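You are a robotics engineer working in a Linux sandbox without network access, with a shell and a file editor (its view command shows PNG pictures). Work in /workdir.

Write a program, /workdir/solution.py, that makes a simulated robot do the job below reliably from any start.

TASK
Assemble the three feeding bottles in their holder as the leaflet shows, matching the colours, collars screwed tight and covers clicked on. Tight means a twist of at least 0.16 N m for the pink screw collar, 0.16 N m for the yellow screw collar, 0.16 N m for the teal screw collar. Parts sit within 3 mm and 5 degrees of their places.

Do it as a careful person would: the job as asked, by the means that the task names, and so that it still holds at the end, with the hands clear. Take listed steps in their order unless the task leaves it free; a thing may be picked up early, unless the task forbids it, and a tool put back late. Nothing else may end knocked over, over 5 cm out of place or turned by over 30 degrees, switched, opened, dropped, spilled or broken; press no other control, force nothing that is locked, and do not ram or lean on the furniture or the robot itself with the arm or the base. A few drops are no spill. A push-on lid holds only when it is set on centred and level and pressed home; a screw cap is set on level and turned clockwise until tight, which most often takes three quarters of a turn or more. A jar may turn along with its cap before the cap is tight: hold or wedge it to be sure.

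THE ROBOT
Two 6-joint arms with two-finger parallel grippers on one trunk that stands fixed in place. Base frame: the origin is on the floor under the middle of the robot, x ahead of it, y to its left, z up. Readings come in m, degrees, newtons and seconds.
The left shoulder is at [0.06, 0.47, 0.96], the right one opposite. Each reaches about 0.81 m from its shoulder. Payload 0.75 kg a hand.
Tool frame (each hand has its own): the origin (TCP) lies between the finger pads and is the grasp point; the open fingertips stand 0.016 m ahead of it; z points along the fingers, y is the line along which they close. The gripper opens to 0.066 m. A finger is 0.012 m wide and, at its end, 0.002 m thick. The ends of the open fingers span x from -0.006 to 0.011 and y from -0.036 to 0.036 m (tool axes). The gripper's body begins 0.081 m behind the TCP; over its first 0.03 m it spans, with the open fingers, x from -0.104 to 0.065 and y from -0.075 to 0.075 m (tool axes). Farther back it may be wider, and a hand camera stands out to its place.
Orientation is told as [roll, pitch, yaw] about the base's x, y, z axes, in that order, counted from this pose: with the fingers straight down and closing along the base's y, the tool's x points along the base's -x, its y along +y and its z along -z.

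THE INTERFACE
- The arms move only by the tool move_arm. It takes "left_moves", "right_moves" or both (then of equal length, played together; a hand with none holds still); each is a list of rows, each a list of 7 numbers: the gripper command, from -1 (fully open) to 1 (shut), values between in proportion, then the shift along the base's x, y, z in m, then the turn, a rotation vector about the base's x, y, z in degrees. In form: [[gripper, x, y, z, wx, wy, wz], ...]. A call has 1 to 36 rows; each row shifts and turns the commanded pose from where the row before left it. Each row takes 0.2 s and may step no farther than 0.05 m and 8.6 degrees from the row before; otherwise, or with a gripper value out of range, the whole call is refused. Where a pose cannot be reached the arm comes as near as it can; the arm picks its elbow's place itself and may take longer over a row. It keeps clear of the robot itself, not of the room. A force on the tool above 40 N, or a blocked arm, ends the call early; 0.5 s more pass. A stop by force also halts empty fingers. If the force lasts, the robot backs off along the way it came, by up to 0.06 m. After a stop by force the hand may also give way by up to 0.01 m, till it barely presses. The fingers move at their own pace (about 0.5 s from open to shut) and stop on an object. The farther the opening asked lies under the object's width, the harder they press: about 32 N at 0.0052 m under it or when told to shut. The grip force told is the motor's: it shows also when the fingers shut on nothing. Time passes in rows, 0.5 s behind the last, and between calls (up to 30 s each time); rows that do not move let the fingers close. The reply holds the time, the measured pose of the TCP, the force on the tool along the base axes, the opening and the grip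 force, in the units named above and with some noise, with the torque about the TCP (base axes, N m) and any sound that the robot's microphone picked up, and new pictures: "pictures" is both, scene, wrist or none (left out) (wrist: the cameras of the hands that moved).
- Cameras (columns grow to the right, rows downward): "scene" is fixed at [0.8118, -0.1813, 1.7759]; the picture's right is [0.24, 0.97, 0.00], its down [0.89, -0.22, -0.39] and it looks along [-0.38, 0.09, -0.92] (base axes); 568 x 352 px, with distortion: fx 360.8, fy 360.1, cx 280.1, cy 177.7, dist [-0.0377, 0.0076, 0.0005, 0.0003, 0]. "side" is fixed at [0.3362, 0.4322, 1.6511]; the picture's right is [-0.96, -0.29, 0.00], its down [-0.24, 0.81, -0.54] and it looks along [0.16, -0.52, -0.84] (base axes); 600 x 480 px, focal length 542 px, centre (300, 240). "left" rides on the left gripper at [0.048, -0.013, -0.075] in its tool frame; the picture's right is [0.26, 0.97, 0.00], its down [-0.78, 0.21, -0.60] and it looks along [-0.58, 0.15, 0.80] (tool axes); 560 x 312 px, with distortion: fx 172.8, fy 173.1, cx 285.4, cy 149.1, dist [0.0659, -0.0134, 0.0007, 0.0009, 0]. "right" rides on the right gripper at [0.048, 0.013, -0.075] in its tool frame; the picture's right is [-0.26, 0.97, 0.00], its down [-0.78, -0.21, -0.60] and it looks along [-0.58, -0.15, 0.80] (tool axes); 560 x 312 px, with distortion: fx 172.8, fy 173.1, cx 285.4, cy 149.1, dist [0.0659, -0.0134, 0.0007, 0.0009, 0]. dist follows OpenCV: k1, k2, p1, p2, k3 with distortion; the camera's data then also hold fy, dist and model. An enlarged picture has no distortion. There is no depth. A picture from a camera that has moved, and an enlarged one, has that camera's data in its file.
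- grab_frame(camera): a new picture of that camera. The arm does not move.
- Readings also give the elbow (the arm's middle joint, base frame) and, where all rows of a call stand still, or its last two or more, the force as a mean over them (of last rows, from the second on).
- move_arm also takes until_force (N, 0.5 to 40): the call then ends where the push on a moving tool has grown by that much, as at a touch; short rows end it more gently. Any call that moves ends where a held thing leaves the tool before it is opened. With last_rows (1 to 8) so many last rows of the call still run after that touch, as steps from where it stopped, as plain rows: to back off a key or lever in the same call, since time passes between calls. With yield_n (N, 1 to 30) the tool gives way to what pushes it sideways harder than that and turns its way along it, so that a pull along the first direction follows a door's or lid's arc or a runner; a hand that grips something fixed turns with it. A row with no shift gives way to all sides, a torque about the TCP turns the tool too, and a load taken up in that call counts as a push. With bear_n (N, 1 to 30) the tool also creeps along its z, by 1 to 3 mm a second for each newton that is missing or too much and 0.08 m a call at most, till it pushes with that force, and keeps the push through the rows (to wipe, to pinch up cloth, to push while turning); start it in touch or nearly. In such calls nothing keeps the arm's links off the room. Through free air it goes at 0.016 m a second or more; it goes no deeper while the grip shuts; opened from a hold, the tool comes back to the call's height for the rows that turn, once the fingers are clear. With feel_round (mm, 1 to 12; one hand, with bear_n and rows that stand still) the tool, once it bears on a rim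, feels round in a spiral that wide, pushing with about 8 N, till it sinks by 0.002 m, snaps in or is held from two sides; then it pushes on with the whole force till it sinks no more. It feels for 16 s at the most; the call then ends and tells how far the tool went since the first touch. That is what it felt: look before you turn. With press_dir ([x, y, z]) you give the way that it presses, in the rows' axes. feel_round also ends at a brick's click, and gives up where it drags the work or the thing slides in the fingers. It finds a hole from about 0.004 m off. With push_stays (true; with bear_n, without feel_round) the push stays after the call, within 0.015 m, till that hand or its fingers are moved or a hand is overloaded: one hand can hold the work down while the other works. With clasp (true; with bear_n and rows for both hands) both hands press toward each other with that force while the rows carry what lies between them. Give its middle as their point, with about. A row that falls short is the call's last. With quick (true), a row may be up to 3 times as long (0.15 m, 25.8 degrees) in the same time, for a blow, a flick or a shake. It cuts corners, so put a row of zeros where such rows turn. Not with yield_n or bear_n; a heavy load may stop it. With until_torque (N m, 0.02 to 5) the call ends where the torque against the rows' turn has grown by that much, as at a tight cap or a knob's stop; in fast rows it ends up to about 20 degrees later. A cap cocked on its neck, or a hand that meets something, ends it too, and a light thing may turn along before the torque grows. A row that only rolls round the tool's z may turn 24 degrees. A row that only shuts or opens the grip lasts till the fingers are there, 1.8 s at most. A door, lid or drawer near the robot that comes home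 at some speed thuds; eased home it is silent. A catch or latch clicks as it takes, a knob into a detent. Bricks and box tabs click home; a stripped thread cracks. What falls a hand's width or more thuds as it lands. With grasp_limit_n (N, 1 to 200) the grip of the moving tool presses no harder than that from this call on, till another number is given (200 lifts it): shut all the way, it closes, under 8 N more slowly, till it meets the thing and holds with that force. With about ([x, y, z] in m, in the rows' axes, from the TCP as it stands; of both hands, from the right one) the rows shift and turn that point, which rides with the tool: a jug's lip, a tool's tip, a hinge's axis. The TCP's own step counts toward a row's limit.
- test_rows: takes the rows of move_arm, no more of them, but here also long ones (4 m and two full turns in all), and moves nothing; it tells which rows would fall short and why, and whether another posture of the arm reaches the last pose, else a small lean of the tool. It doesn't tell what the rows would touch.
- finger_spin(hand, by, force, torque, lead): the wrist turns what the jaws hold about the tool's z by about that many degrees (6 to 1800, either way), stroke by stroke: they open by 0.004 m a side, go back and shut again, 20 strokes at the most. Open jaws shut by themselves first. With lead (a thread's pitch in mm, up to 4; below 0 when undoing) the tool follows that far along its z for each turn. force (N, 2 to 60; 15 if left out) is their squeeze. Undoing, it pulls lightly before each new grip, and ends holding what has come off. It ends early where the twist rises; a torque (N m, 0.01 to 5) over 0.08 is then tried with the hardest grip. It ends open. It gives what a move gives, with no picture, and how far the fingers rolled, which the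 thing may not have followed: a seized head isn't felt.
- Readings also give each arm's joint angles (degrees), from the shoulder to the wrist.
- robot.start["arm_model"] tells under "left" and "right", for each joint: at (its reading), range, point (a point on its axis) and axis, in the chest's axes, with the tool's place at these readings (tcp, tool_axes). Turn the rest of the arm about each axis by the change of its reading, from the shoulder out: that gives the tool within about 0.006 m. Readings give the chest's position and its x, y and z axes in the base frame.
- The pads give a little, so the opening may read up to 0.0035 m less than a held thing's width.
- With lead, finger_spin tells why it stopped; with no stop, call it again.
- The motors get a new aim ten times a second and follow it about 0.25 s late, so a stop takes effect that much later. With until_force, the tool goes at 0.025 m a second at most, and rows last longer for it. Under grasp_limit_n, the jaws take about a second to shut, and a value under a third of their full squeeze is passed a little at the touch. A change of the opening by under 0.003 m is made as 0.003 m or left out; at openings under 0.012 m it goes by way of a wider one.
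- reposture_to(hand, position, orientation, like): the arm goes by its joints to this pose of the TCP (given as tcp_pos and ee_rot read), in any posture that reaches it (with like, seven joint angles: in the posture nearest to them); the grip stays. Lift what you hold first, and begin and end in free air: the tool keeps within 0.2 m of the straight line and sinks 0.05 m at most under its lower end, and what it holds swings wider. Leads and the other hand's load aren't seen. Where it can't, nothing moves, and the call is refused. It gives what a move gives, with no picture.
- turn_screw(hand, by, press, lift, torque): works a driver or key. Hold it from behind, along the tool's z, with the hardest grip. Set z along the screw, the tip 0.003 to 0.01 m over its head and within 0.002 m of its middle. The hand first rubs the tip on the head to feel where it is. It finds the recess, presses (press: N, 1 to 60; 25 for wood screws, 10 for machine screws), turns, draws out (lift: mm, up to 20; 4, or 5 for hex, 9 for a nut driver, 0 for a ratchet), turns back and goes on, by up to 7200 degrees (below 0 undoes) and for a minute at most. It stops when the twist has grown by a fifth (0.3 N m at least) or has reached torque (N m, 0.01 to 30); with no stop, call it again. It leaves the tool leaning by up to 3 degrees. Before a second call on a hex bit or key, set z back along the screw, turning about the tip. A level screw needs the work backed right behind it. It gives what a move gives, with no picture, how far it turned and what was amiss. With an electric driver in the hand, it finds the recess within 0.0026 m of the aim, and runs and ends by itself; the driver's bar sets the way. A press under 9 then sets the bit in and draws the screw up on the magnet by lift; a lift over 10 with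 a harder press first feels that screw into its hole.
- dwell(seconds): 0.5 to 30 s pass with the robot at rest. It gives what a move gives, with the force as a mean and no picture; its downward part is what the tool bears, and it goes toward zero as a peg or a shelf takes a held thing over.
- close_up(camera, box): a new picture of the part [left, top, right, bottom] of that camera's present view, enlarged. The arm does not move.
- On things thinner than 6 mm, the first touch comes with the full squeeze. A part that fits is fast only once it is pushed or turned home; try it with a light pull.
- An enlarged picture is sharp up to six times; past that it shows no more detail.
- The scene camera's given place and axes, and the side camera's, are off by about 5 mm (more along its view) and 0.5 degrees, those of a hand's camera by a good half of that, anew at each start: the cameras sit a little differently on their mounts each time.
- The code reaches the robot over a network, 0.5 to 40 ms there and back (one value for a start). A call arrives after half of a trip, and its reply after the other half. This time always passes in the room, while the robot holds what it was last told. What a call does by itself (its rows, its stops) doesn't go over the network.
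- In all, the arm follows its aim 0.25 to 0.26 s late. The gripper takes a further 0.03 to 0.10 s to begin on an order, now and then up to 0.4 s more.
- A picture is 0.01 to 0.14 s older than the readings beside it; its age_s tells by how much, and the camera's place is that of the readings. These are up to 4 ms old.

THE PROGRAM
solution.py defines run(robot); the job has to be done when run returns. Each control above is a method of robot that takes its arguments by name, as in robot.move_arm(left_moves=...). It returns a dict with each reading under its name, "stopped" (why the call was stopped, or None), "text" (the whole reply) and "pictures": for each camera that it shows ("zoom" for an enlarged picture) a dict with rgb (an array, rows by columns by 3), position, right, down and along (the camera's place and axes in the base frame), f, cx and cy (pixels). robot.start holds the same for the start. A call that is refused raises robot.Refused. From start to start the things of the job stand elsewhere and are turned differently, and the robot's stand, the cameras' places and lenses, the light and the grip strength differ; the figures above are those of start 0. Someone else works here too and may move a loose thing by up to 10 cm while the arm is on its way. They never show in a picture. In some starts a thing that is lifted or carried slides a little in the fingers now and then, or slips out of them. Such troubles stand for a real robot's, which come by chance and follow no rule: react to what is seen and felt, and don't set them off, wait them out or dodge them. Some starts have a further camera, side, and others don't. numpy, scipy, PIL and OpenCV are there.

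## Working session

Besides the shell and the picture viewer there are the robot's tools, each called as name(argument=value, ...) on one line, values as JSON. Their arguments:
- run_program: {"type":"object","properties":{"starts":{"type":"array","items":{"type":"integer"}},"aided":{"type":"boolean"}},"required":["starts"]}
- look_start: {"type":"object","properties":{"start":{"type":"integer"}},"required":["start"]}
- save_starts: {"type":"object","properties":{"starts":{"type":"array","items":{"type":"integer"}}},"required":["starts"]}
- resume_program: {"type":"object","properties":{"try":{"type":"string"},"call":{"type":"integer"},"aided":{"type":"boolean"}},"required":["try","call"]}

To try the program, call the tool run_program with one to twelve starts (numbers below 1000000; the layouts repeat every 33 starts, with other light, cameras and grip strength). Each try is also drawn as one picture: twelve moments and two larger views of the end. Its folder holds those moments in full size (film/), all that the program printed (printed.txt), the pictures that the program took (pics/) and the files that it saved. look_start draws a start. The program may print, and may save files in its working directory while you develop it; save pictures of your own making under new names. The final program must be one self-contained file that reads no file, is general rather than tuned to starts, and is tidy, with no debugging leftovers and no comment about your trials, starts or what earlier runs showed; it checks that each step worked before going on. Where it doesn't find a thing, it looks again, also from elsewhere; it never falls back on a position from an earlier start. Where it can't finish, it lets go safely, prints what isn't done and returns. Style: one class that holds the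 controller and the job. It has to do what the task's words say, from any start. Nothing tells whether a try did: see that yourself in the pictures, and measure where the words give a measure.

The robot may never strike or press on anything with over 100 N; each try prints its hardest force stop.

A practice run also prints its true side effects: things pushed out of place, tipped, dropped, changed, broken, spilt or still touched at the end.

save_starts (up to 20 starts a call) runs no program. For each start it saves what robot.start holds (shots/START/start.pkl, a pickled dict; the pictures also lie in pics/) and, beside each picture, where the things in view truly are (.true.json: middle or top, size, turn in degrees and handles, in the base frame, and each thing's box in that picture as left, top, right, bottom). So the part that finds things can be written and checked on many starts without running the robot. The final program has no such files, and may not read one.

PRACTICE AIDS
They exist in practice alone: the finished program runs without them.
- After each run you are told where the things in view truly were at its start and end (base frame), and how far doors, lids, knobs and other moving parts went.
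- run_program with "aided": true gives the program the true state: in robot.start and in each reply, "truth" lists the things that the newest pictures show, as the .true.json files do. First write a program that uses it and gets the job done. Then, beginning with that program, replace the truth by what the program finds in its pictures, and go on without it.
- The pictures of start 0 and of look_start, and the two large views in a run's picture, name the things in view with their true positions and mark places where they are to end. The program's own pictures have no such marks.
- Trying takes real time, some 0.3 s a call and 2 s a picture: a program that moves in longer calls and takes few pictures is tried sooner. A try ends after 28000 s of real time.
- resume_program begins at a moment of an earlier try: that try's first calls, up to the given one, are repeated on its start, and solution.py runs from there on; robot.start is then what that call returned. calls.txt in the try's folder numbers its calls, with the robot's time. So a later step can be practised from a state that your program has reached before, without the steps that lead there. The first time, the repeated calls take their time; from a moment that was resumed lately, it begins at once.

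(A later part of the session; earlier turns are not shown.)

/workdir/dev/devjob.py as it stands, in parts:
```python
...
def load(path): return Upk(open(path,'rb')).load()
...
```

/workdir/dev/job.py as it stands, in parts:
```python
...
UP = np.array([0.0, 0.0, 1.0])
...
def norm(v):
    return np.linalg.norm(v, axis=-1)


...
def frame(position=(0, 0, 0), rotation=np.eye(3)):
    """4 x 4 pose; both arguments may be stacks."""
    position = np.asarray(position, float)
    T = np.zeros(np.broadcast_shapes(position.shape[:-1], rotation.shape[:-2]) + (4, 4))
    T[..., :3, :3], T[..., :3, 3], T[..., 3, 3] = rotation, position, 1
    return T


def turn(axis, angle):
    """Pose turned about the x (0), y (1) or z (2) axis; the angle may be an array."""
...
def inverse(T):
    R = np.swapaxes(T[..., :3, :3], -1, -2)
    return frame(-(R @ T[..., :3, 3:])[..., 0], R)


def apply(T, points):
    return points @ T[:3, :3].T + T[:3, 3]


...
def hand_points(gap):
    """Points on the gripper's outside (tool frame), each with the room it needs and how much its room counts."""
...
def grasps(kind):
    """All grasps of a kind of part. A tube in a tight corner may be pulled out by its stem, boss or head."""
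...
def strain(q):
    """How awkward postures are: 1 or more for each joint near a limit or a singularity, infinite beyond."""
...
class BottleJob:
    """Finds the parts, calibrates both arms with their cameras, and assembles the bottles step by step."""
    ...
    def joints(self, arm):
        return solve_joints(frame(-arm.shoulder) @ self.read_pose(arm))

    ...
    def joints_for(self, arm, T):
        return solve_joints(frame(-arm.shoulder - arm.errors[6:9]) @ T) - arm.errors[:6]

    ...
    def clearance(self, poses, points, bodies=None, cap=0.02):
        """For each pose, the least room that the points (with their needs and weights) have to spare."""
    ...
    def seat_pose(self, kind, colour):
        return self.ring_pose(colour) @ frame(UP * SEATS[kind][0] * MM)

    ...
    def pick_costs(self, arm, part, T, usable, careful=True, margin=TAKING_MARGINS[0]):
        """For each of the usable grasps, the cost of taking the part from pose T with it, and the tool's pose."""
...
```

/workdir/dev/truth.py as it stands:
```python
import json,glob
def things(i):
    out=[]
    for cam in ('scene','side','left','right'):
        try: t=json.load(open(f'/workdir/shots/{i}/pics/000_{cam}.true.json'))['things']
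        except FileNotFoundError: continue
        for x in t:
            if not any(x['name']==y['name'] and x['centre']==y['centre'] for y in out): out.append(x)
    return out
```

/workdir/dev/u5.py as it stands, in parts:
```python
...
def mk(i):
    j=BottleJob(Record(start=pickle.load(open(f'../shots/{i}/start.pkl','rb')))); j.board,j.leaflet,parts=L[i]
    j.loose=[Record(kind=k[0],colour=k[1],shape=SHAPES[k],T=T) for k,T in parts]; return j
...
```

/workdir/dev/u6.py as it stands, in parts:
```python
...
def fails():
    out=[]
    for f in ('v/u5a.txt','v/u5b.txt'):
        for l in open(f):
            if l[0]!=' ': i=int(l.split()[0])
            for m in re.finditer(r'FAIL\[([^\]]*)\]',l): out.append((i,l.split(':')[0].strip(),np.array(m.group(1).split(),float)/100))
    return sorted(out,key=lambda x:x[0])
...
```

run_program(starts=[116,118,119,120,121,122,123,124])

```text
start 116: the program ran to its end; ended at 1123 s after 906 calls; force stops 0; side effects: none; picture: runs/023_start116/film.png
truly, at the start (base frame, m): pink feeding bottle middle [0.472, 0.264, 0.805], turned 5.0 degrees; blue vent tube middle [0.613, 0.365, 0.764], turned 56.0 degrees; silicone teat middle [0.33, -0.094, 0.773], turned 28.0 degrees; yellow feeding bottle middle [0.334, 0.221, 0.805], turned 163.0 degrees; blue vent tube middle [0.499, 0.33, 0.764], turned 139.0 degrees; silicone teat middle [0.573, -0.314, 0.767], turned -113.0 degrees; teal feeding bottle middle [0.352, 0.077, 0.805], turned -133.0 degrees; blue vent tube middle [0.629, 0.272, 0.764], turned 178.0 degrees; silicone teat middle [0.393, -0.032, 0.773], turned 169.0 degrees; pink screw collar middle [0.493, -0.293, 0.763], turned -36.0 degrees; pink teat cover middle [0.58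, -0.174, 0.776], turned -107.0 degrees; yellow screw collar middle [0.485, -0.159, 0.763], turned 10.0 degrees; yellow teat cover middle [0.366, -0.236, 0.776], turned -67.0 degrees; teal screw collar middle [0.411, -0.139, 0.763], turned -175.0 degrees; teal teat cover middle [0.599, -0.102, 0.776], turned 5.0 degrees; bottle holder middle [0.51, 0.055, 0.768], turned -90.0 degrees
truly, at the end (base frame, m): pink feeding bottle middle [0.508, 0.135, 0.814], turned -75.0 degrees; blue vent tube middle [0.51, 0.056, 0.834], turned -4.0 degrees; silicone teat middle [0.51, 0.056, 0.891], turned 44.0 degrees; yellow feeding bottle middle [0.51, 0.056, 0.814], turned 86.0 degrees; blue vent tube middle [0.511, -0.025, 0.834], turned 43.0 degrees; silicone teat middle [0.511, -0.025, 0.891], turned -12.0 degrees; teal feeding bottle middle [0.51, -0.025, 0.814], turned 154.0 degrees; blue vent tube middle [0.507, 0.135, 0.834], turned -8.0 degrees; silicone teat middle [0.507, 0.135, 0.891], turned 169.0 degrees; pink screw collar middle [0.508, 0.135, 0.868], turned -32.0 degrees; pink teat cover middle [0.508, 0.135, 0.897], turned -130.0 degrees; yellow screw collar middle [0.51, 0.056, 0.868], turned -83.0 degrees; yellow teat cover middle [0.51, 0.056, 0.897], turned -110.0 degrees; teal screw collar middle [0.51, -0.025, 0.868], turned 98.0 degrees; teal teat cover middle [0.51, -0.025, 0.897], turned 27.0 degrees
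Trying again: stopped in row 4 (left hand): the held thing left the tool; the commanded pose is now the measured one
Trying again: stopped in row 4 (left hand): the held thing left the tool; the commanded pose is now the measured one
All three bottles are assembled.

start 118: the program ran to its end; ended at 991 s after 773 calls; force stops 0; side effects: none; picture: runs/023_start118/film.png
truly, at the start (base frame, m): pink feeding bottle middle [0.39, 0.295, 0.805], turned -90.0 degrees; blue vent tube middle [0.457, 0.278, 0.764], turned -28.0 degrees; silicone teat middle [0.336, 0.124, 0.773], turned -25.0 degrees; yellow feeding bottle middle [0.592, 0.313, 0.805], turned -107.0 degrees; blue vent tube middle [0.298, 0.316, 0.763], turned 132.0 degrees; silicone teat middle [0.319, -0.191, 0.773], turned -54.0 degrees; teal feeding bottle middle [0.391, 0.404, 0.805], turned 0.0 degrees; blue vent tube middle [0.473, 0.414, 0.758], turned -8.0 degrees; silicone teat middle [0.416, -0.224, 0.773], turned 105.0 degrees; pink screw collar middle [0.47, -0.311, 0.759], turned -166.0 degrees; pink teat cover middle [0.545, -0.19, 0.776], turned -90.0 degrees; yellow screw collar middle [0.46, -0.113, 0.763], turned -90.0 degrees; yellow teat cover middle [0.544, -0.117, 0.776], turned 91.0 degrees; teal screw collar middle [0.301, -0.092, 0.763], turned 149.0 degrees; teal teat cover middle [0.331, 0.023, 0.776], turned -79.0 degrees; bottle holder middle [0.46, 0.055, 0.768], turned -90.0 degrees
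truly, at the end (base frame, m): pink feeding bottle middle [0.46, 0.136, 0.814], turned 173.0 degrees; blue vent tube middle [0.46, 0.136, 0.834], turned 60.0 degrees; silicone teat middle [0.46, 0.136, 0.891], turned -76.0 degrees; yellow feeding bottle middle [0.459, 0.056, 0.814], turned -174.0 degrees; blue vent tube middle [0.459, -0.025, 0.834], turned 10.0 degrees; silicone teat middle [0.46, -0.025, 0.891], turned -125.0 degrees; teal feeding bottle middle [0.459, -0.025, 0.814], turned -144.0 degrees; blue vent tube middle [0.46, 0.056, 0.834], turned 71.0 degrees; silicone teat middle [0.46, 0.056, 0.891], turned 74.0 degrees; pink screw collar middle [0.46, 0.136, 0.868], turned -90.0 degrees; pink teat cover middle [0.46, 0.136, 0.897], turned -113.0 degrees; yellow screw collar middle [0.459, 0.056, 0.868], turned -136.0 degrees; yellow teat cover middle [0.459, 0.056, 0.897], turned 44.0 degrees; teal screw collar middle [0.459, -0.025, 0.868], turned 126.0 degrees; teal teat cover middle [0.459, -0.025, 0.897], turned -109.0 degrees
All three bottles are assembled.

start 119: the program ran to its end; ended at 1092 s after 897 calls; force stops 0; side effects: none; picture: runs/023_start119/film.png
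truly, at the start (base frame, m): pink feeding bottle middle [0.496, 0.424, 0.765], turned 0.0 degrees; blue vent tube middle [0.653, 0.34, 0.783], turned 112.0 degrees; silicone teat middle [0.332, -0.22, 0.773], turned 156.0 degrees; yellow feeding bottle middle [0.479, 0.168, 0.805], turned -3.0 degrees; blue vent tube middle [0.483, 0.27, 0.764], turned 104.0 degrees; silicone teat middle [0.525, -0.278, 0.773], turned 35.0 degrees; teal feeding bottle middle [0.385, 0.092, 0.805], turned -16.0 degrees; blue vent tube middle [0.619, 0.154, 0.764], turned 147.0 degrees; silicone teat middle [0.343, -0.067, 0.773], turned -43.0 degrees; pink screw collar middle [0.4, -0.313, 0.763], turned 71.0 degrees; pink teat cover middle [0.595, -0.24, 0.776], turned -90.0 degrees; yellow screw collar middle [0.346, 0.007, 0.763], turned 35.0 degrees; yellow teat cover middle [0.659, -0.358, 0.769], turned -81.0 degrees; teal screw collar middle [0.34, -0.145, 0.763], turned -63.0 degrees; teal teat cover middle [0.62, -0.167, 0.776], turned -134.0 degrees; bottle work board middle [0.485, 0.005, 0.767], turned -90.0 degrees
truly, at the end (base frame, m): pink feeding bottle middle [0.509, 0.085, 0.814], turned 146.0 degrees; blue vent tube middle [0.508, -0.075, 0.834], turned -63.0 degrees; silicone teat middle [0.509, -0.075, 0.891], turned 14.0 degrees; yellow feeding bottle middle [0.509, 0.005, 0.814], turned -47.0 degrees; blue vent tube middle [0.51, 0.006, 0.834], turned 89.0 degrees; silicone teat middle [0.51, 0.006, 0.891], turned 46.0 degrees; teal feeding bottle middle [0.508, -0.076, 0.814], turned -131.0 degrees; blue vent tube middle [0.51, 0.085, 0.834], turned 124.0 degrees; silicone teat middle [0.51, 0.085, 0.891], turned 0.0 degrees; pink screw collar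 middle [0.509, 0.085, 0.868], turned -58.0 degrees; pink teat cover middle [0.509, 0.085, 0.897], turned -142.0 degrees; yellow screw collar middle [0.509, 0.005, 0.868], turned 22.0 degrees; yellow teat cover middle [0.509, 0.005, 0.897], turned -48.0 degrees; teal screw collar middle [0.508, -0.076, 0.868], turned 129.0 degrees; teal teat cover middle [0.508, -0.076, 0.897], turned -113.0 degrees
Trying again: a collar is not where it was seen
All three bottles are assembled.

start 120: the program ran to its end; ended at 1202 s after 966 calls; force stops 0; side effects: none; picture: runs/023_start120/film.png
truly, at the start (base frame, m): pink feeding bottle middle [0.296, 0.08, 0.805], turned 16.0 degrees; blue vent tube middle [0.478, 0.365, 0.783], turned 117.0 degrees; silicone teat middle [0.306, -0.001, 0.773], turned 64.0 degrees; yellow feeding bottle middle [0.326, 0.208, 0.805], turned 48.0 degrees; blue vent tube middle [0.321, 0.286, 0.764], turned -137.0 degrees; silicone teat middle [0.473, -0.206, 0.773], turned -25.0 degrees; teal feeding bottle middle [0.387, 0.435, 0.765], turned -2.0 degrees; blue vent tube middle [0.46, 0.308, 0.764], turned -84.0 degrees; silicone teat middle [0.284, -0.243, 0.773], turned -4.0 degrees; pink screw collar middle [0.468, -0.34, 0.763], turned 49.0 degrees; pink teat cover middle [0.316, -0.325, 0.776], turned -161.0 degrees; yellow screw collar middle [0.326, -0.107, 0.763], turned -113.0 degrees; yellow teat cover middle [0.545, -0.317, 0.776], turned -90.0 degrees; teal screw collar middle [0.391, -0.335, 0.763], turned 90.0 degrees; teal teat cover middle [0.577, -0.227, 0.776], turned -162.0 degrees; bottle work board middle [0.435, 0.005, 0.767], turned -90.0 degrees
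truly, at the end (base frame, m): pink feeding bottle middle [0.459, 0.084, 0.814], turned 37.0 degrees; blue vent tube middle [0.457, -0.076, 0.834], turned 73.0 degrees; silicone teat middle [0.459, 0.084, 0.891], turned 46.0 degrees; yellow feeding bottle middle [0.459, 0.004, 0.814], turned -59.0 degrees; blue vent tube middle [0.459, 0.084, 0.834], turned -57.0 degrees; silicone teat middle [0.458, 0.004, 0.891], turned 103.0 degrees; teal feeding bottle middle [0.458, -0.076, 0.814], turned -146.0 degrees; blue vent tube middle [0.458, 0.004, 0.834], turned -177.0 degrees; silicone teat middle [0.457, -0.076, 0.891], turned -142.0 degrees; pink screw collar middle [0.459, 0.084, 0.868], turned 68.0 degrees; pink teat cover middle [0.459, 0.084, 0.897], turned 117.0 degrees; yellow screw collar middle [0.459, 0.004, 0.868], turned 102.0 degrees; yellow teat cover middle [0.459, 0.004, 0.897], turned -90.0 degrees; teal screw collar middle [0.458, -0.076, 0.868], turned 2.0 degrees; teal teat cover middle [0.458, -0.076, 0.897], turned 168.0 degrees
Trying again: stopped in row 8 (left hand): the held thing left the tool; the commanded pose is now the measured one
Trying again: the tube of the pink bottle does not sit well
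Trying again: a teat is not where it was seen
All three bottles are assembled.

start 121: the program ran to its end; ended at 1014 s after 801 calls; force stops 0; side effects: none; picture: runs/023_start121/film.png
truly, at the start (base frame, m): pink feeding bottle middle [0.301, 0.107, 0.805], turned 48.0 degrees; blue vent tube middle [0.613, 0.181, 0.752], turned -164.0 degrees; silicone teat middle [0.322, -0.106, 0.773], turned 161.0 degrees; yellow feeding bottle middle [0.39, 0.065, 0.805], turned -90.0 degrees; blue vent tube middle [0.456, 0.102, 0.764], turned 114.0 degrees; silicone teat middle [0.301, -0.177, 0.773], turned 122.0 degrees; teal feeding bottle middle [0.389, 0.196, 0.805], turned -22.0 degrees; blue vent tube middle [0.316, -0.036, 0.764], turned 0.0 degrees; silicone teat middle [0.419, -0.431, 0.773], turned 105.0 degrees; pink screw collar middle [0.302, -0.402, 0.763], turned 149.0 degrees; pink teat cover middle [0.312, -0.281, 0.776], turned -170.0 degrees; yellow screw collar middle [0.46, -0.263, 0.763], turned -90.0 degrees; yellow teat cover middle [0.474, -0.574, 0.763], turned 161.0 degrees; teal screw collar middle [0.612, -0.385, 0.758], turned -154.0 degrees; teal teat cover middle [0.545, -0.263, 0.776], turned -90.0 degrees; bottle work board middle [0.435, -0.095, 0.767], turned -90.0 degrees
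truly, at the end (base frame, m): pink feeding bottle middle [0.459, -0.015, 0.814], turned 34.0 degrees; blue vent tube middle [0.458, -0.015, 0.834], turned -88.0 degrees; silicone teat middle [0.458, -0.015, 0.891], turned 125.0 degrees; yellow feeding bottle middle [0.459, -0.096, 0.814], turned -121.0 degrees; blue vent tube middle [0.459, -0.096, 0.834], turned 168.0 degrees; silicone teat middle [0.458, -0.174, 0.891], turned -19.0 degrees; teal feeding bottle middle [0.458, -0.175, 0.814], turned 14.0 degrees; blue vent tube middle [0.458, -0.174, 0.834], turned 33.0 degrees; silicone teat middle [0.459, -0.096, 0.891], turned 115.0 degrees; pink screw collar middle [0.459, -0.015, 0.868], turned -96.0 degrees; pink teat cover middle [0.459, -0.015, 0.897], turned -73.0 degrees; yellow screw collar middle [0.459, -0.096, 0.868], turned -152.0 degrees; yellow teat cover middle [0.459, -0.096, 0.897], turned 161.0 degrees; teal screw collar middle [0.458, -0.175, 0.868], turned -171.0 degrees; teal teat cover middle [0.458, -0.175, 0.897], turned -127.0 degrees
All three bottles are assembled.

start 122: the program ran to its end; ended at 1436 s after 1550 calls; force stops 0; side effects: none; picture: runs/023_start122/film.png
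truly, at the start (base frame, m): pink feeding bottle middle [0.364, -0.06, 0.805], turned 145.0 degrees; blue vent tube middle [0.351, 0.028, 0.764], turned 167.0 degrees; silicone teat middle [0.332, -0.301, 0.773], turned 106.0 degrees; yellow feeding bottle middle [0.337, 0.105, 0.805], turned -171.0 degrees; blue vent tube middle [0.398, 0.198, 0.764], turned 171.0 degrees; silicone teat middle [0.34, -0.243, 0.773], turned 164.0 degrees; teal feeding bottle middle [0.478, 0.186, 0.805], turned -81.0 degrees; blue vent tube middle [0.366, 0.297, 0.764], turned 80.0 degrees; silicone teat middle [0.471, -0.382, 0.773], turned 116.0 degrees; pink screw collar middle [0.495, -0.317, 0.763], turned -10.0 degrees; pink teat cover middle [0.583, -0.228, 0.776], turned 61.0 degrees; yellow screw collar middle [0.51, -0.213, 0.763], turned -90.0 degrees; yellow teat cover middle [0.78, -0.331, 0.763], turned -97.0 degrees; teal screw collar middle [0.331, -0.367, 0.763], turned -175.0 degrees; teal teat cover middle [0.415, -0.288, 0.776], turned 133.0 degrees; bottle work board middle [0.485, -0.045, 0.767], turned -90.0 degrees
truly, at the end (base frame, m): pink feeding bottle middle [0.509, 0.035, 0.814], turned 127.0 degrees; blue vent tube middle [0.509, 0.034, 0.834], turned -11.0 degrees; silicone teat middle [0.509, -0.126, 0.891], turned 118.0 degrees; yellow feeding bottle middle [0.509, -0.046, 0.814], turned 59.0 degrees; blue vent tube middle [0.51, -0.046, 0.834], turned -32.0 degrees; silicone teat middle [0.51, -0.046, 0.891], turned -167.0 degrees; teal feeding bottle middle [0.509, -0.126, 0.814], turned -51.0 degrees; blue vent tube middle [0.509, -0.126, 0.834], turned 13.0 degrees; silicone teat middle [0.509, 0.034, 0.891], turned 33.0 degrees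; pink screw collar middle [0.509, 0.035, 0.868], turned -113.0 degrees; pink teat cover middle [0.509, 0.035, 0.897], turned 22.0 degrees; yellow screw collar middle [0.509, -0.046, 0.868], turned -152.0 degrees; yellow teat cover middle [0.78, -0.331, 0.763], turned -97.0 degrees; teal screw collar middle [0.509, -0.126, 0.868], turned -105.0 degrees; teal teat cover middle [0.509, -0.126, 0.897], turned 179.0 degrees
Trying again: a bottle is not where it was seen
Trying again: no cover is to be seen within reach
Trying again: no cover is to be seen within reach
Trying again: no cover is to be seen within reach
Trying again: no cover is to be seen within reach
Trying again: no cover is to be seen within reach
Trying again: no cover is to be seen within reach
Trying again: no cover is to be seen within reach
Trying again: no cover is to be seen within reach
Trying again: no cover is to be seen within reach
Trying again: no cover is to be seen within reach
Trying again: no cover is to be seen within reach
Trying again: no cover is to be seen within reach
Trying again: no cover is to be seen within reach
Giving up: the covers do not get into their places
Not done: the step 'cover' of the yellow bottle.

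start 123: the program ran to its end; ended at 1000 s after 814 calls; force stops 0; side effects: none; picture: runs/023_start123/film.png
truly, at the start (base frame, m): pink feeding bottle middle [0.282, 0.154, 0.805], turned -168.0 degrees; blue vent tube middle [0.289, 0.009, 0.757], turned 90.0 degrees; silicone teat middle [0.334, -0.271, 0.773], turned -148.0 degrees; yellow feeding bottle middle [0.49, 0.16, 0.805], turned 145.0 degrees; blue vent tube middle [0.459, 0.261, 0.783], turned -141.0 degrees; silicone teat middle [0.283, -0.425, 0.773], turned 117.0 degrees; teal feeding bottle middle [0.368, 0.329, 0.765], turned -2.0 degrees; blue vent tube middle [0.385, 0.083, 0.764], turned -42.0 degrees; silicone teat middle [0.3, -0.36, 0.773], turned -138.0 degrees; pink screw collar middle [0.316, -0.11, 0.763], turned 160.0 degrees; pink teat cover middle [0.508, -0.344, 0.776], turned -85.0 degrees; yellow screw collar middle [0.427, -0.332, 0.763], turned -123.0 degrees; yellow teat cover middle [0.404, -0.412, 0.776], turned 93.0 degrees; teal screw collar middle [0.583, -0.411, 0.763], turned 127.0 degrees; teal teat cover middle [0.58, -0.26, 0.776], turned 170.0 degrees; bottle holder middle [0.46, -0.095, 0.768], turned -90.0 degrees
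truly, at the end (base frame, m): pink feeding bottle middle [0.459, -0.016, 0.814], turned 103.0 degrees; blue vent tube middle [0.459, -0.017, 0.834], turned -121.0 degrees; silicone teat middle [0.459, -0.016, 0.891], turned -101.0 degrees; yellow feeding bottle middle [0.459, -0.096, 0.814], turned 62.0 degrees; blue vent tube middle [0.458, -0.096, 0.834], turned 126.0 degrees; silicone teat middle [0.458, -0.176, 0.891], turned 167.0 degrees; teal feeding bottle middle [0.459, -0.176, 0.814], turned 125.0 degrees; blue vent tube middle [0.459, -0.176, 0.834], turned 103.0 degrees; silicone teat middle [0.458, -0.097, 0.891], turned -92.0 degrees; pink screw collar middle [0.459, -0.016, 0.868], turned 155.0 degrees; pink teat cover middle [0.459, -0.016, 0.897], turned 20.0 degrees; yellow screw collar middle [0.459, -0.096, 0.868], turned -51.0 degrees; yellow teat cover middle [0.459, -0.096, 0.897], turned 41.0 degrees; teal screw collar middle [0.459, -0.176, 0.868], turned 161.0 degrees; teal teat cover middle [0.459, -0.176, 0.897], turned 139.0 degrees
All three bottles are assembled.

start 124: the program ran to its end; ended at 1047 s after 815 calls; force stops 0; side effects: none; picture: runs/023_start124/film.png
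truly, at the start (base frame, m): pink feeding bottle middle [0.466, 0.487, 0.765], turned 179.0 degrees; blue vent tube middle [0.59, 0.339, 0.764], turned -3.0 degrees; silicone teat middle [0.29, 0.154, 0.773], turned 163.0 degrees; yellow feeding bottle middle [0.37, 0.357, 0.805], turned -123.0 degrees; blue vent tube middle [0.494, 0.273, 0.764], turned 7.0 degrees; silicone teat middle [0.298, -0.003, 0.773], turned -57.0 degrees; teal feeding bottle middle [0.47, 0.399, 0.805], turned -75.0 degrees; blue vent tube middle [0.322, 0.264, 0.764], turned 25.0 degrees; silicone teat middle [0.316, -0.254, 0.773], turned 143.0 degrees; pink screw collar middle [0.286, -0.13, 0.763], turned -146.0 degrees; pink teat cover middle [0.368, -0.174, 0.776], turned 51.0 degrees; yellow screw collar middle [0.476, -0.248, 0.763], turned 97.0 degrees; yellow teat cover middle [0.578, -0.279, 0.776], turned 5.0 degrees; teal screw collar middle [0.564, -0.18, 0.763], turned 168.0 degrees; teal teat cover middle [0.539, -0.094, 0.776], turned -2.0 degrees; bottle holder middle [0.46, 0.055, 0.768], turned -90.0 degrees
truly, at the end (base frame, m): pink feeding bottle middle [0.46, 0.135, 0.814], turned 57.0 degrees; blue vent tube middle [0.46, 0.054, 0.834], turned 67.0 degrees; silicone teat middle [0.46, 0.054, 0.891], turned 83.0 degrees; yellow feeding bottle middle [0.459, 0.054, 0.814], turned -115.0 degrees; blue vent tube middle [0.46, 0.135, 0.834], turned -11.0 degrees; silicone teat middle [0.46, 0.135, 0.891], turned 19.0 degrees; teal feeding bottle middle [0.459, -0.026, 0.814], turned 173.0 degrees; blue vent tube middle [0.459, -0.026, 0.834], turned -52.0 degrees; silicone teat middle [0.459, -0.026, 0.891], turned -87.0 degrees; pink screw collar middle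 [0.46, 0.135, 0.868], turned -145.0 degrees; pink teat cover middle [0.46, 0.135, 0.897], turned 47.0 degrees; yellow screw collar middle [0.459, 0.054, 0.868], turned 43.0 degrees; yellow teat cover middle [0.459, 0.054, 0.897], turned 103.0 degrees; teal screw collar middle [0.459, -0.026, 0.868], turned 33.0 degrees; teal teat cover middle [0.459, -0.026, 0.897], turned -33.0 degrees
All three bottles are assembled.
```

```bash
cd /workdir; for r in runs/023_*; do echo "== $r $(tail -1 $r/log.txt)"; grep -E "MISHAP" $r/log.txt | cut -c1-150 | uniq -c -f3 | head -5; done
```

```text
== runs/023_start116  906  1123  end real 3192 cpu 82
      2  203   266  MISHAP stopped in row 4 (left hand): the held thing left the tool; the commanded pose is now the measured one @ advance:1981 pick:1743 lif
== runs/023_start118  773   991  end real 2864 cpu 74
== runs/023_start119  897  1092  end real 3338 cpu 71
      1  439   560  MISHAP a collar is not where it was seen @ advance:1981 pick:1732 locate:1612
== runs/023_start120  966  1202  end real 3595 cpu 153
      1  168   233  MISHAP stopped in row 8 (left hand): the held thing left the tool; the commanded pose is now the measured one @ advance:1982 seat:1804 tra
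      1  287   376  MISHAP the tube of the pink bottle does not sit well @ advance:1982 seat:1840
      1  329   416  MISHAP a teat is not where it was seen @ advance:1981 pick:1721 locate:1612
== runs/023_start121  801  1014  end real 2981 cpu 68
== runs/023_start122 1550  1436  end real 3693 cpu 134
      1   55    98  MISHAP a bottle is not where it was seen @ advance:1981 pick:1721 locate:1612
     13  848  1029  MISHAP no cover is to be seen within reach @ advance:1983
== runs/023_start123  814  1000  end real 3014 cpu 75
== runs/023_start124  815  1047  end real 3167 cpu 77
```

View /workdir/runs/023_start122/film.png

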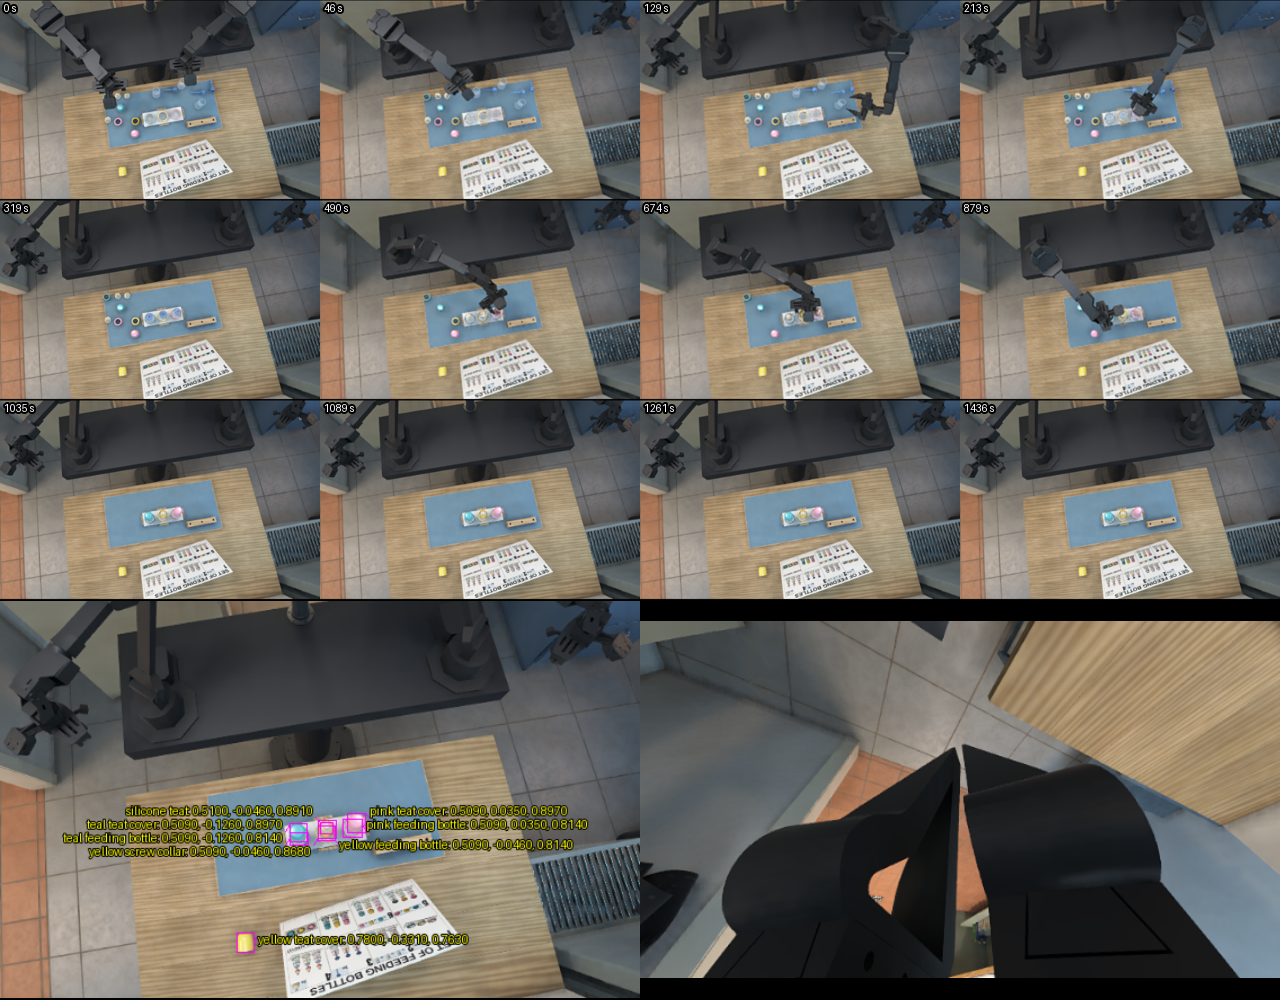

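```bash
cd /workdir/dev; grep -E "surveyed" ../runs/023_start122/log.txt | sed -n '1p;7,9p;12p' | cut -c1-330; ls ../runs/023_start122/v/*survey.pkl | head -8; python - <<'EOF'
from truth import things
for t in things(23):
    if 'cover' in t['name']: print({k:t[k] for k in t if k in('name','centre','yaw','tilt')})
EOF
cat u5.py; cat u7.py; cat u6.py
```

```text
  53    74  surveyed 15 of 15 ycov:t92/q0.93 pcov:t0/q0.87 pbot:t0/q0.60 tcov:t1/q0.73 tub:t79/q0.78 tub:t80/q0.75 ybot:t0/q0.44 tub:t78/q0.65 tbot:t0/q0.42 pcol:t1/q0.59 tcol:t2/q0.55 ycol:t0/q0.55 tea:t0/q0.52 tea:t4/q0.49 tea:t1/q0.36
 867  1035  surveyed 1 of 1 ycov:t91/q0.93
 885  1038  surveyed 1 of 1 ycov:t91/q0.93
 903  1041  surveyed 1 of 1 ycov:t91/q0.93
1117  1162  surveyed 1 of 1 ycov:t91/q0.92
../runs/023_start122/v/0053_survey.pkl
../runs/023_start122/v/0077_survey.pkl
{'name': 'pink teat cover', 'centre': [0.583, -0.228, 0.776], 'yaw': 61.0, 'tilt': 0}
{'name': 'yellow teat cover', 'centre': [0.78, -0.331, 0.763], 'yaw': -97.0, 'tilt': 91}
{'name': 'teal teat cover', 'centre': [0.415, -0.288, 0.776], 'yaw': 133.0, 'tilt': 0}
from job import *
import pickle,time,sys
np.set_printoptions(precision=1,suppress=True,linewidth=200)
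L=pickle.load(open('v/layouts.pkl','rb'))
def mk(i):
    j=BottleJob(Record(start=pickle.load(open(f'../shots/{i}/start.pkl','rb')))); j.board,j.leaflet,parts=L[i]
    j.loose=[Record(kind=k[0],colour=k[1],shape=SHAPES[k],T=T) for k,T in parts]; return j
if __name__=='__main__':
  for i in map(int,sys.argv[1:]):
    j=mk(i); t0=time.time(); o=f'{i} B{j.board[0,3]:.3f},{j.board[1,3]:.3f}:'
    for kind in STEPS:
        o+=f'\n  {kind}:'
        for c in (COLOURS[::-1] if kind in('bottle','tube') else COLOURS):
            P=[p for p in j.loose if p.kind==kind and p.colour in(None,c)]; p=P[0]; T0=p.T; o+=f' | t{np.degrees(np.arccos(p.T[2,2])):.0f}'
            for n in range(3):
                pl=j.plan_pick(p,c)
                if pl is None: o+=f' FAIL{p.T[:2,3]*100}'; break
                o+=f" {pl.arm.name[0]}{np.degrees(angle_between(pl.pose[:3,2],-p.T[:3,2])):.0f}/{pl.cost:.1f}"
                if pl.direct: break
                p.T=pl.rest; o+='>'+('U' if p.T[2,2]>.9 else 'L')
            j.loose=[x for x in j.loose if x is not p]; p.T=j.seat_pose(kind,c); j.stacks[c].append(p)
    print(o,' (%.0f s)'%(time.time()-t0),flush=True)
from u6 import *
for i,kind,xy in fails()[int(sys.argv[1])::2]:
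    j=mk(i); p=min([p for p in j.loose if p.kind==kind],key=lambda p:norm(p.T[:2,3]-xy)); t0=time.time()
    j.loose=[q for q in j.loose if STEPS.index(q.kind)>STEPS.index(kind) or q is p]
    for c in COLOURS:
        for k in STEPS[:STEPS.index(kind)]: j.stacks[c].append(Record(kind=k,shape=SHAPES[k,None if k in('tube','teat') else c],T=j.seat_pose(k,c)))
    o=f'{i} {kind}:'
    for n in range(3):
        pl=j.plan_pick(p,p.colour or 'pink')
        if pl is None: o+=' FAIL'; break
        o+=f" {pl.arm.name[0]}{np.degrees(angle_between(pl.pose[:3,2],-p.T[:3,2])):.0f}/{pl.cost:.1f} w{pl.width*1e3:.0f} m{pl.margin*1e3:.0f} tilt{np.degrees(np.arcsin(pl.pose[2,1])):.0f} q{np.degrees(j.joints_for(pl.arm,pl.pose)).round().astype(int)}"
        if pl.direct: break
        p.T=pl.rest; o+=' >'+('U' if p.T[2,2]>.9 else 'L')
    print(o,'(%.0fs)'%(time.time()-t0),flush=True)
from u5 import *
import re
def fails():
    out=[]
    for f in ('v/u5a.txt','v/u5b.txt'):
        for l in open(f):
            if l[0]!=' ': i=int(l.split()[0])
            for m in re.finditer(r'FAIL\[([^\]]*)\]',l): out.append((i,l.split(':')[0].strip(),np.array(m.group(1).split(),float)/100))
    return sorted(out,key=lambda x:x[0])
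if __name__=='__main__':
  for i,kind,xy in fails():
    j=mk(i); p=min([p for p in j.loose if p.kind==kind],key=lambda p:norm(p.T[:2,3]-xy))
    j.loose=[q for q in j.loose if STEPS.index(q.kind)>=STEPS.index(kind)]
    a=apply(inverse(j.board)@p.T,p.shape.anchor); ax=p.T[:3,2]; holds=grasps(kind)[0]
    o=f'{i} {kind} anchor(board) {a*1e3} world {apply(p.T,p.shape.anchor)[:2]*1e3} head {np.degrees(np.arctan2(ax[1],ax[0])):.0f} tilt {np.degrees(np.arccos(ax[2])):.0f}'
    for arm in j.arms:
        o+=f' | {arm.name[0]} '+' '.join('%.1f'%j.pick_costs(arm,p,p.T,np.ones(len(holds),bool),c)[0].min() for c in (False,True))
    near=[(q.kind,int(1e3*shape_distance(q.shape,apply(inverse(q.T)@p.T,p.shape.skin)).min())) for q in j.loose if q is not p]
    print(o,[n for n in near if n[1]<40], 'leaf x %.0f'%(apply(inverse(j.leaflet),apply(p.T,p.shape.anchor))[0]*1e3))
```

```bash
cd /workdir/dev; cat > w1.py <<'EOF'
from devjob import *
import sys
def restore(path):
    j=BottleJob.__new__(BottleJob); j.__dict__.update(load(path)); return j
if __name__=='__main__':
    j=restore(sorted(glob.glob('../runs/023_start122/ck/8[5-9]*cover_1.pkl'))[0]); p=j.loose[0]; arm=j.arms[1]
    print(p.T.round(3),apply(inverse(j.leaflet),p.T[:3,3]),np.degrees(arm.errors[:6]),arm.errors[6:9]); H=grasps('cover')
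    for careful in (False,True):
        c,P=j.pick_costs(arm,p,p.T,np.ones(len(H),bool),careful); print(careful,c.min(),np.isfinite(c).sum())
    poses=(p.T@j.TURNS)[:,None]@H.pose; q=j.joints_for(arm,poses); ok=np.isfinite(q).all(-1)&(np.abs(poses[...,2,1])<.72)
    s=strain(q); print(ok.sum(),np.isfinite(s[ok]).sum())
    i=np.argsort(np.where(ok,s+(poses[...,2,1]/.3)**2,np.inf).ravel())[:6]
    for k in i:
        a,b=np.unravel_index(k,s.shape); P=poses[a,b]; pts=hand_points(.061)
        print('%.1f'%s[a,b],np.degrees(q[a,b]).round(),np.degrees(j.joints_for(arm,frame(UP*.03)@P)).round(),'slant %.0f'%np.degrees(H.slant[b]),P[:3,2].round(2),P[:3,1].round(2),'low %.3f'%(apply(P,pts[:,:3])[:,2].min()-j.board[2,3]))
EOF
python w1.py
```

```text
[[ 0.022 -0.053 -0.998  0.816]
 [-0.    -0.999  0.053 -0.329]
 [-1.    -0.001 -0.022  0.76 ]
 [ 0.     0.     0.     1.   ]] [ 0.04  -0.328  0.024] [ 0.068  0.083 -0.098  0.541 -0.8    3.129] [ 0.008  0.001 -0.003]
False inf 0
True inf 0
700 0
inf [  16.   82.   45. -151.   43.  -26.] [  16.   77.   51. -151.   43.  -26.] slant 0 [ 1.   -0.05  0.02] [-0.05 -1.   -0.  ] low -0.098
inf [  16.   82.   45. -151.   43.  154.] [  16.   77.   51. -151.   43.  154.] slant 0 [ 1.   -0.05  0.02] [0.05 1.   0.  ] low -0.057
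inf [  16.   79.   49. -148.   39.  -28.] [  16.   74.   53. -148.   39.  -29.] slant 5 [ 1.   -0.05 -0.07] [-0.05 -1.   -0.  ] low -0.089
inf [  16.   79.   49. -148.   39.  152.] [  16.   74.   53. -148.   39.  151.] slant 5 [ 1.   -0.05 -0.07] [0.05 1.   0.  ] low -0.050
inf [  16.   76.   51. -144.   34.  -32.] [  16.   71.   55. -143.   33.  -33.] slant 10 [ 0.99 -0.05 -0.15] [-0.05 -1.   -0.  ] low -0.081
inf [  16.   76.   51. -144.   34.  148.] [  16.   71.   55. -143.   33.  147.] slant 10 [ 0.99 -0.05 -0.15] [0.05 1.   0.  ] low -0.042
```

```bash
cd /workdir/dev; python - <<'EOF'
from u6 import *
s=pickle.load(open('../shots/4/start.pkl','rb')); m=s['arm_model']['left']; print(m['range'],m['at']); j=mk(4); print(np.degrees(j.joints(j.arms[0])))
for i,kind,xy in fails():
    j=mk(i); p=min([p for p in j.loose if p.kind==kind],key=lambda p:norm(p.T[:2,3]-xy)); ax=p.T[:3,2]
    print(i,kind,'board',j.board[:2,3]*1e3,'head(board)',apply(inverse(j.board)@p.T,p.shape.anchor)*1e3,'tip(board)',apply(inverse(j.board),p.T[:3,3])*1e3,'leaf',apply(inverse(j.leaflet),apply(p.T,p.shape.anchor))*1e3)
EOF
(python u7.py 0 > v/u7a.txt & python u7.py 1 > v/u7b.txt; wait); cat v/u7a.txt v/u7b.txt | sort -n
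```

```text
[[-175.0, 175.0], [-104.0, 70.0], [0.0, 0.0], [2.0, 178.0], [-175.0, 175.0], [-105.0, 126.0], [-175.0, 175.0]] [54.16, 27.88, 0.0, 68.12, 0.05, 84.84, 54.07]Traceback (most recent call last):
  File "<stdin>", line 2, in <module>
  File "/workdir/dev/u5.py", line 6, in mk
    j=BottleJob(Record(start=pickle.load(open(f'../shots/{i}/start.pkl','rb')))); j.board,j.leaflet,parts=L[i]
  File "/workdir/dev/job.py", line 1011, in __init__
    self.MISHAPS = (RuntimeError, ValueError, robot.Refused)
                                              ^^^^^^^^^^^^^
AttributeError: 'types.SimpleNamespace' object has no attribute 'Refused'
Traceback (most recent call last):
  File "/workdir/dev/u7.py", line 3, in <module>
    j=mk(i); p=min([p for p in j.loose if p.kind==kind],key=lambda p:norm(p.T[:2,3]-xy)); t0=time.time()
  File "/workdir/dev/u5.py", line 6, in mk
    j=BottleJob(Record(start=pickle.load(open(f'../shots/{i}/start.pkl','rb')))); j.board,j.leaflet,parts=L[i]
  File "/workdir/dev/job.py", line 1011, in __init__
    self.MISHAPS = (RuntimeError, ValueError, robot.Refused)
                                              ^^^^^^^^^^^^^
AttributeError: 'types.SimpleNamespace' object has no attribute 'Refused'
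Traceback (most recent call last):
  File "/workdir/dev/u7.py", line 3, in <module>
    j=mk(i); p=min([p for p in j.loose if p.kind==kind],key=lambda p:norm(p.T[:2,3]-xy)); t0=time.time()
  File "/workdir/dev/u5.py", line 6, in mk
    j=BottleJob(Record(start=pickle.load(open(f'../shots/{i}/start.pkl','rb')))); j.board,j.leaflet,parts=L[i]
  File "/workdir/dev/job.py", line 1011, in __init__
    self.MISHAPS = (RuntimeError, ValueError, robot.Refused)
                                              ^^^^^^^^^^^^^
AttributeError: 'types.SimpleNamespace' object has no attribute 'Refused'
```

```bash
cd /workdir/dev; sed -i "s/BottleJob(Record(start=/BottleJob(Record(Refused=KeyError,start=/" u5.py; python - <<'EOF'
from u6 import *
j=mk(4); print(np.degrees(j.joints(j.arms[0])))
for i,kind,xy in fails():
    j=mk(i); p=min([p for p in j.loose if p.kind==kind],key=lambda p:norm(p.T[:2,3]-xy)); ax=p.T[:3,2]
    print(i,kind,'board',j.board[:2,3]*1e3,'head(board)',apply(inverse(j.board)@p.T,p.shape.anchor)*1e3,'tip(board)',apply(inverse(j.board),p.T[:3,3])*1e3,'leaf',apply(inverse(j.leaflet),apply(p.T,p.shape.anchor))*1e3)
EOF
(python u7.py 0 > v/u7a.txt & python u7.py 1 > v/u7b.txt; wait); cat v/u7a.txt v/u7b.txt | sort -n
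```

```text
[-54.2  27.8  68.2  -0.1  84.8 -54.2]
0 tube board [535. -95.] head(board) [126.1 319.1  18.2] tip(board) [156.4 250.9   3.7] leaf [-92.2 236.   30.2]
4 tube board [535. -95.] head(board) [140.3 199.4  18.2] tip(board) [132.5 273.6   3.7] leaf [-63.8 117.2  30.2]
6 tube board [435. -45.] head(board) [143.9 281.5  18.2] tip(board) [106.6 346.1   3.7] leaf [-27.3 309.9  30.2]
17 tube board [485.  55.] head(board) [144.  248.8  18.2] tip(board) [144.  174.2   3.7] leaf [-86.  283.5  30.2]
18 tube board [585. -45.] head(board) [175.  350.2   6.1] tip(board) [109.3 312.2   3.5] leaf [-17.2 362.   18.1]
20 tube board [485.   5.] head(board) [149.9 176.5  18.2] tip(board) [112.6 111.9   3.7] leaf [-77.  190.4  30.2]
22 tube board [435. -95.] head(board) [184.6 244.9   6.2] tip(board) [169.1 317.9  -8.3] leaf [-24.5 248.8  18.2]
23 cover board [485. -45.] head(board) [ 295. -286.   11.] tip(board) [ 318.4 -288.5   11.4] leaf [  16.3 -315.3   23. ]
25 tube board [435.  55.] head(board) [ 62.3 186.4  18.2] tip(board) [ 54.5 260.6   3.7] leaf [-121.   243.4   30.2]
27 tube board [485.   5.] head(board) [144.1 255.4  17.1] tip(board) [186.1 313.1  -8.9] leaf [-106.3  216.5   29.1]
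28 bottle board [485.  55.] head(board) [240. 285.  13.] tip(board) [187. 285.  13.] leaf [ 24.7 276.3  25. ]
31 tube board [485. -95.] head(board) [ 62.5 304.6  17.8] tip(board) [105.9 364.2  -0.5] leaf [-107.6  360.9   29.8]
0 tube: l45/7.6 w26 m8 tilt-0 q[-13  59  54 -35  51  71] >L r40/0.1 w36 m8 tilt0 q[ 62  52  72 -41  71 -59] (2s)
4 tube: FAIL (1s)
6 tube: l90/9.2 w23 m8 tilt-11 q[-18  55  55 -16  70 -42] >L l40/0.1 w36 m8 tilt0 q[-63  46  83  22  84  28] (6s)
17 tube: l75/9.2 w23 m8 tilt-4 q[-16  51  62  -1  54 -13] >L l35/0.1 w36 m8 tilt0 q[ -2  46  87 -28  83 -30] (4s)
18 tube: FAIL (0s)
20 tube: l75/10.9 w23 m8 tilt-3 q[-25  61  42  -7  61  12] >L l40/0.2 w36 m8 tilt0 q[-12  44  87 -31  77 -37] (4s)
22 tube: l90/7.7 w8 m8 tilt7 q[-27  63  43  -4  61  52] >L l55/0.5 w36 m8 tilt0 q[-67  42  84  20  69  43] (4s)
23 cover: r35/11.1 w45 m8 tilt7 q[ 14  68  50 -62  14  79] >U r25/0.2 w45 m8 tilt0 q[ 47  38  93  33  37 -74] (4s)
25 tube: l90/7.6 w8 m8 tilt15 q[-25  32 105  -4  25  61] >L l50/0.5 w36 m8 tilt0 q[-54  39  94  22  70  34] (7s)
27 tube: l90/10.3 w8 m8 tilt-14 q[-10  65  40 -26  71 -59] >L l35/0.1 w36 m8 tilt0 q[ -2  30 125 -60  53 -33] (7s)
28 bottle: l125/5.5 w50 m8 tilt0 q[-13  61  53  14  33 -23] >L l50/0.4 w50 m8 tilt0 q[-44  51  72  32  84  44] (2s)
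31 tube: l90/7.6 w8 m8 tilt0 q[-19  59  50 -14  76 111] >L r45/0.5 w36 m8 tilt7 q[45 48 78 44 48 72] (3s)
```

```bash
cd /workdir/dev; cat > u8.py <<'EOF'
from u6 import *
def setup(i):
    _,kind,xy=[f for f in fails() if f[0]==i][0]
    j=mk(i); p=min([p for p in j.loose if p.kind==kind],key=lambda p:norm(p.T[:2,3]-xy))
    j.loose=[q for q in j.loose if STEPS.index(q.kind)>STEPS.index(kind) or q is p]
    for c in COLOURS:
        for k in STEPS[:STEPS.index(kind)]: j.stacks[c].append(Record(kind=k,shape=SHAPES[k,None if k in('tube','teat') else c],T=j.seat_pose(k,c)))
    return j,p
if __name__=='__main__':
  i=int(sys.argv[1]); j,p=setup(i); arm=j.arms[0]; rng=np.random.default_rng(0); N=400000
  h=rng.uniform(3,60,N); ah=rng.uniform(9,17,N); sl=rng.uniform(15,165,N); sk=rng.uniform(-40,40,N); ro=rng.integers(0,2,N)*np.pi; tu=rng.uniform(0,360,N)
  P=p.T@turn(2,tu*DEG)@frame(UP*h[:,None]*MM)@turn(0,sk*DEG)@turn(1,np.pi-sl*DEG)@turn(2,ro)@frame(-UP*ah[:,None]*MM)
  s=np.maximum(strain(j.joints_for(arm,P)),strain(j.joints_for(arm,frame(UP*.02)@P))); ok=np.flatnonzero((s<8)&(P[:,2,2]<0)&(np.abs(P[:,2,1])<.72)); print(len(ok))
  pts=hand_points(.0078+.008); pts[:,4]=1; pts[:,3]*=0
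  room=np.concatenate([j.clearance(c,pts,None,.012) for c in np.array_split(P[ok],len(ok)//150+1)])
  for k in np.argsort(-room)[:12]:
    a=ok[k]; print('room %.1f strain %.1f h %.0f ahead %.0f slant %.0f skew %.0f roll %.0f ytilt %.0f'%(room[k]*1e3,s[a],h[a],ah[a],sl[a],sk[a],ro[a]/DEG,np.degrees(np.arcsin(P[a,2,1]))),np.degrees(j.joints_for(arm,P[a])).round())
EOF
(python u8.py 4 > v/a.txt & python u8.py 18 > v/b.txt; wait); cat v/a.txt v/b.txt
```

```text
12099
room -10.3 strain 2.6 h 56 ahead 15 slant 128 skew -40 roll 180 ytilt 13 [ -22.   67.   43.  -40.   41. -138.]
room -10.4 strain 2.8 h 54 ahead 15 slant 129 skew -35 roll 180 ytilt 13 [ -21.   68.   42.  -45.   44. -129.]
room -10.5 strain 3.3 h 60 ahead 15 slant 117 skew -34 roll 180 ytilt 4 [ -24.   67.   39.  -27.   43. -141.]
room -11.1 strain 2.9 h 47 ahead 16 slant 122 skew -34 roll 180 ytilt 8 [ -22.   67.   40.  -35.   45. -135.]
room -11.1 strain 0.9 h 23 ahead 9 slant 129 skew 21 roll 180 ytilt -45 [-19.  62.  61. -75.  31. -22.]
room -11.1 strain 3.6 h 41 ahead 14 slant 118 skew -39 roll 180 ytilt 9 [ -22.   67.   39.  -28.   46. -145.]
room -11.1 strain 3.0 h 46 ahead 17 slant 126 skew -33 roll 180 ytilt 12 [ -20.   68.   40.  -41.   46. -131.]
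room -11.1 strain 2.9 h 50 ahead 13 slant 122 skew -39 roll 180 ytilt 9 [ -23.   67.   42.  -33.   42. -142.]
room -11.1 strain 2.0 h 60 ahead 16 slant 121 skew -33 roll 180 ytilt 4 [ -23.   65.   45.  -35.   38. -131.]
room -11.2 strain 1.6 h 59 ahead 16 slant 146 skew -37 roll 180 ytilt 22 [ -19.   67.   50.  -68.   39. -116.]
room -11.3 strain 3.0 h 10 ahead 13 slant 132 skew 24 roll 0 ytilt 43 [-16.  63.  59. -68.  38. 153.]
room -11.3 strain 3.1 h 57 ahead 16 slant 113 skew -31 roll 180 ytilt -1 [ -25.   67.   39.  -22.   43. -140.]
13441
room 0.4 strain 2.7 h 25 ahead 17 slant 103 skew -23 roll 0 ytilt -25 [-14.  67.  36.  -7.  52. -67.]
room 0.1 strain 1.6 h 55 ahead 17 slant 117 skew 12 roll 0 ytilt -14 [-17.  66.  42.  11.  39. -44.]
room 0.1 strain 5.6 h 43 ahead 17 slant 109 skew 25 roll 180 ytilt 14 [-14.  65.  42.  -6.  42. 163.]
room -0.0 strain 2.2 h 28 ahead 16 slant 103 skew -26 roll 180 ytilt 28 [-14.  66.  39. -10.  49. 113.]
room -0.0 strain 2.4 h 52 ahead 16 slant 118 skew 14 roll 180 ytilt 12 [-17.  66.  43.  14.  39. 135.]
room -0.1 strain 2.4 h 31 ahead 16 slant 101 skew -25 roll 0 ytilt -28 [-13.  67.  37. -13.  50. -64.]
room -0.2 strain 1.9 h 48 ahead 16 slant 115 skew 14 roll 0 ytilt -11 [-17.  67.  40.  11.  43. -42.]
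room -0.2 strain 2.4 h 48 ahead 17 slant 109 skew -10 roll 180 ytilt 27 [-14.  66.  39.  -2.  43. 123.]
room -0.3 strain 2.9 h 38 ahead 17 slant 106 skew -29 roll 180 ytilt 28 [-14.  67.  36.  -7.  49. 107.]
room -0.3 strain 2.2 h 30 ahead 16 slant 107 skew -30 roll 180 ytilt 27 [-15.  66.  39.  -5.  48. 104.]
room -0.3 strain 3.0 h 37 ahead 17 slant 104 skew -1 roll 180 ytilt 24 [-14.  66.  39.  -8.  47. 137.]
room -0.4 strain 1.7 h 42 ahead 17 slant 112 skew -7 roll 180 ytilt 24 [-16.  65.  43.   5.  41. 119.]
```

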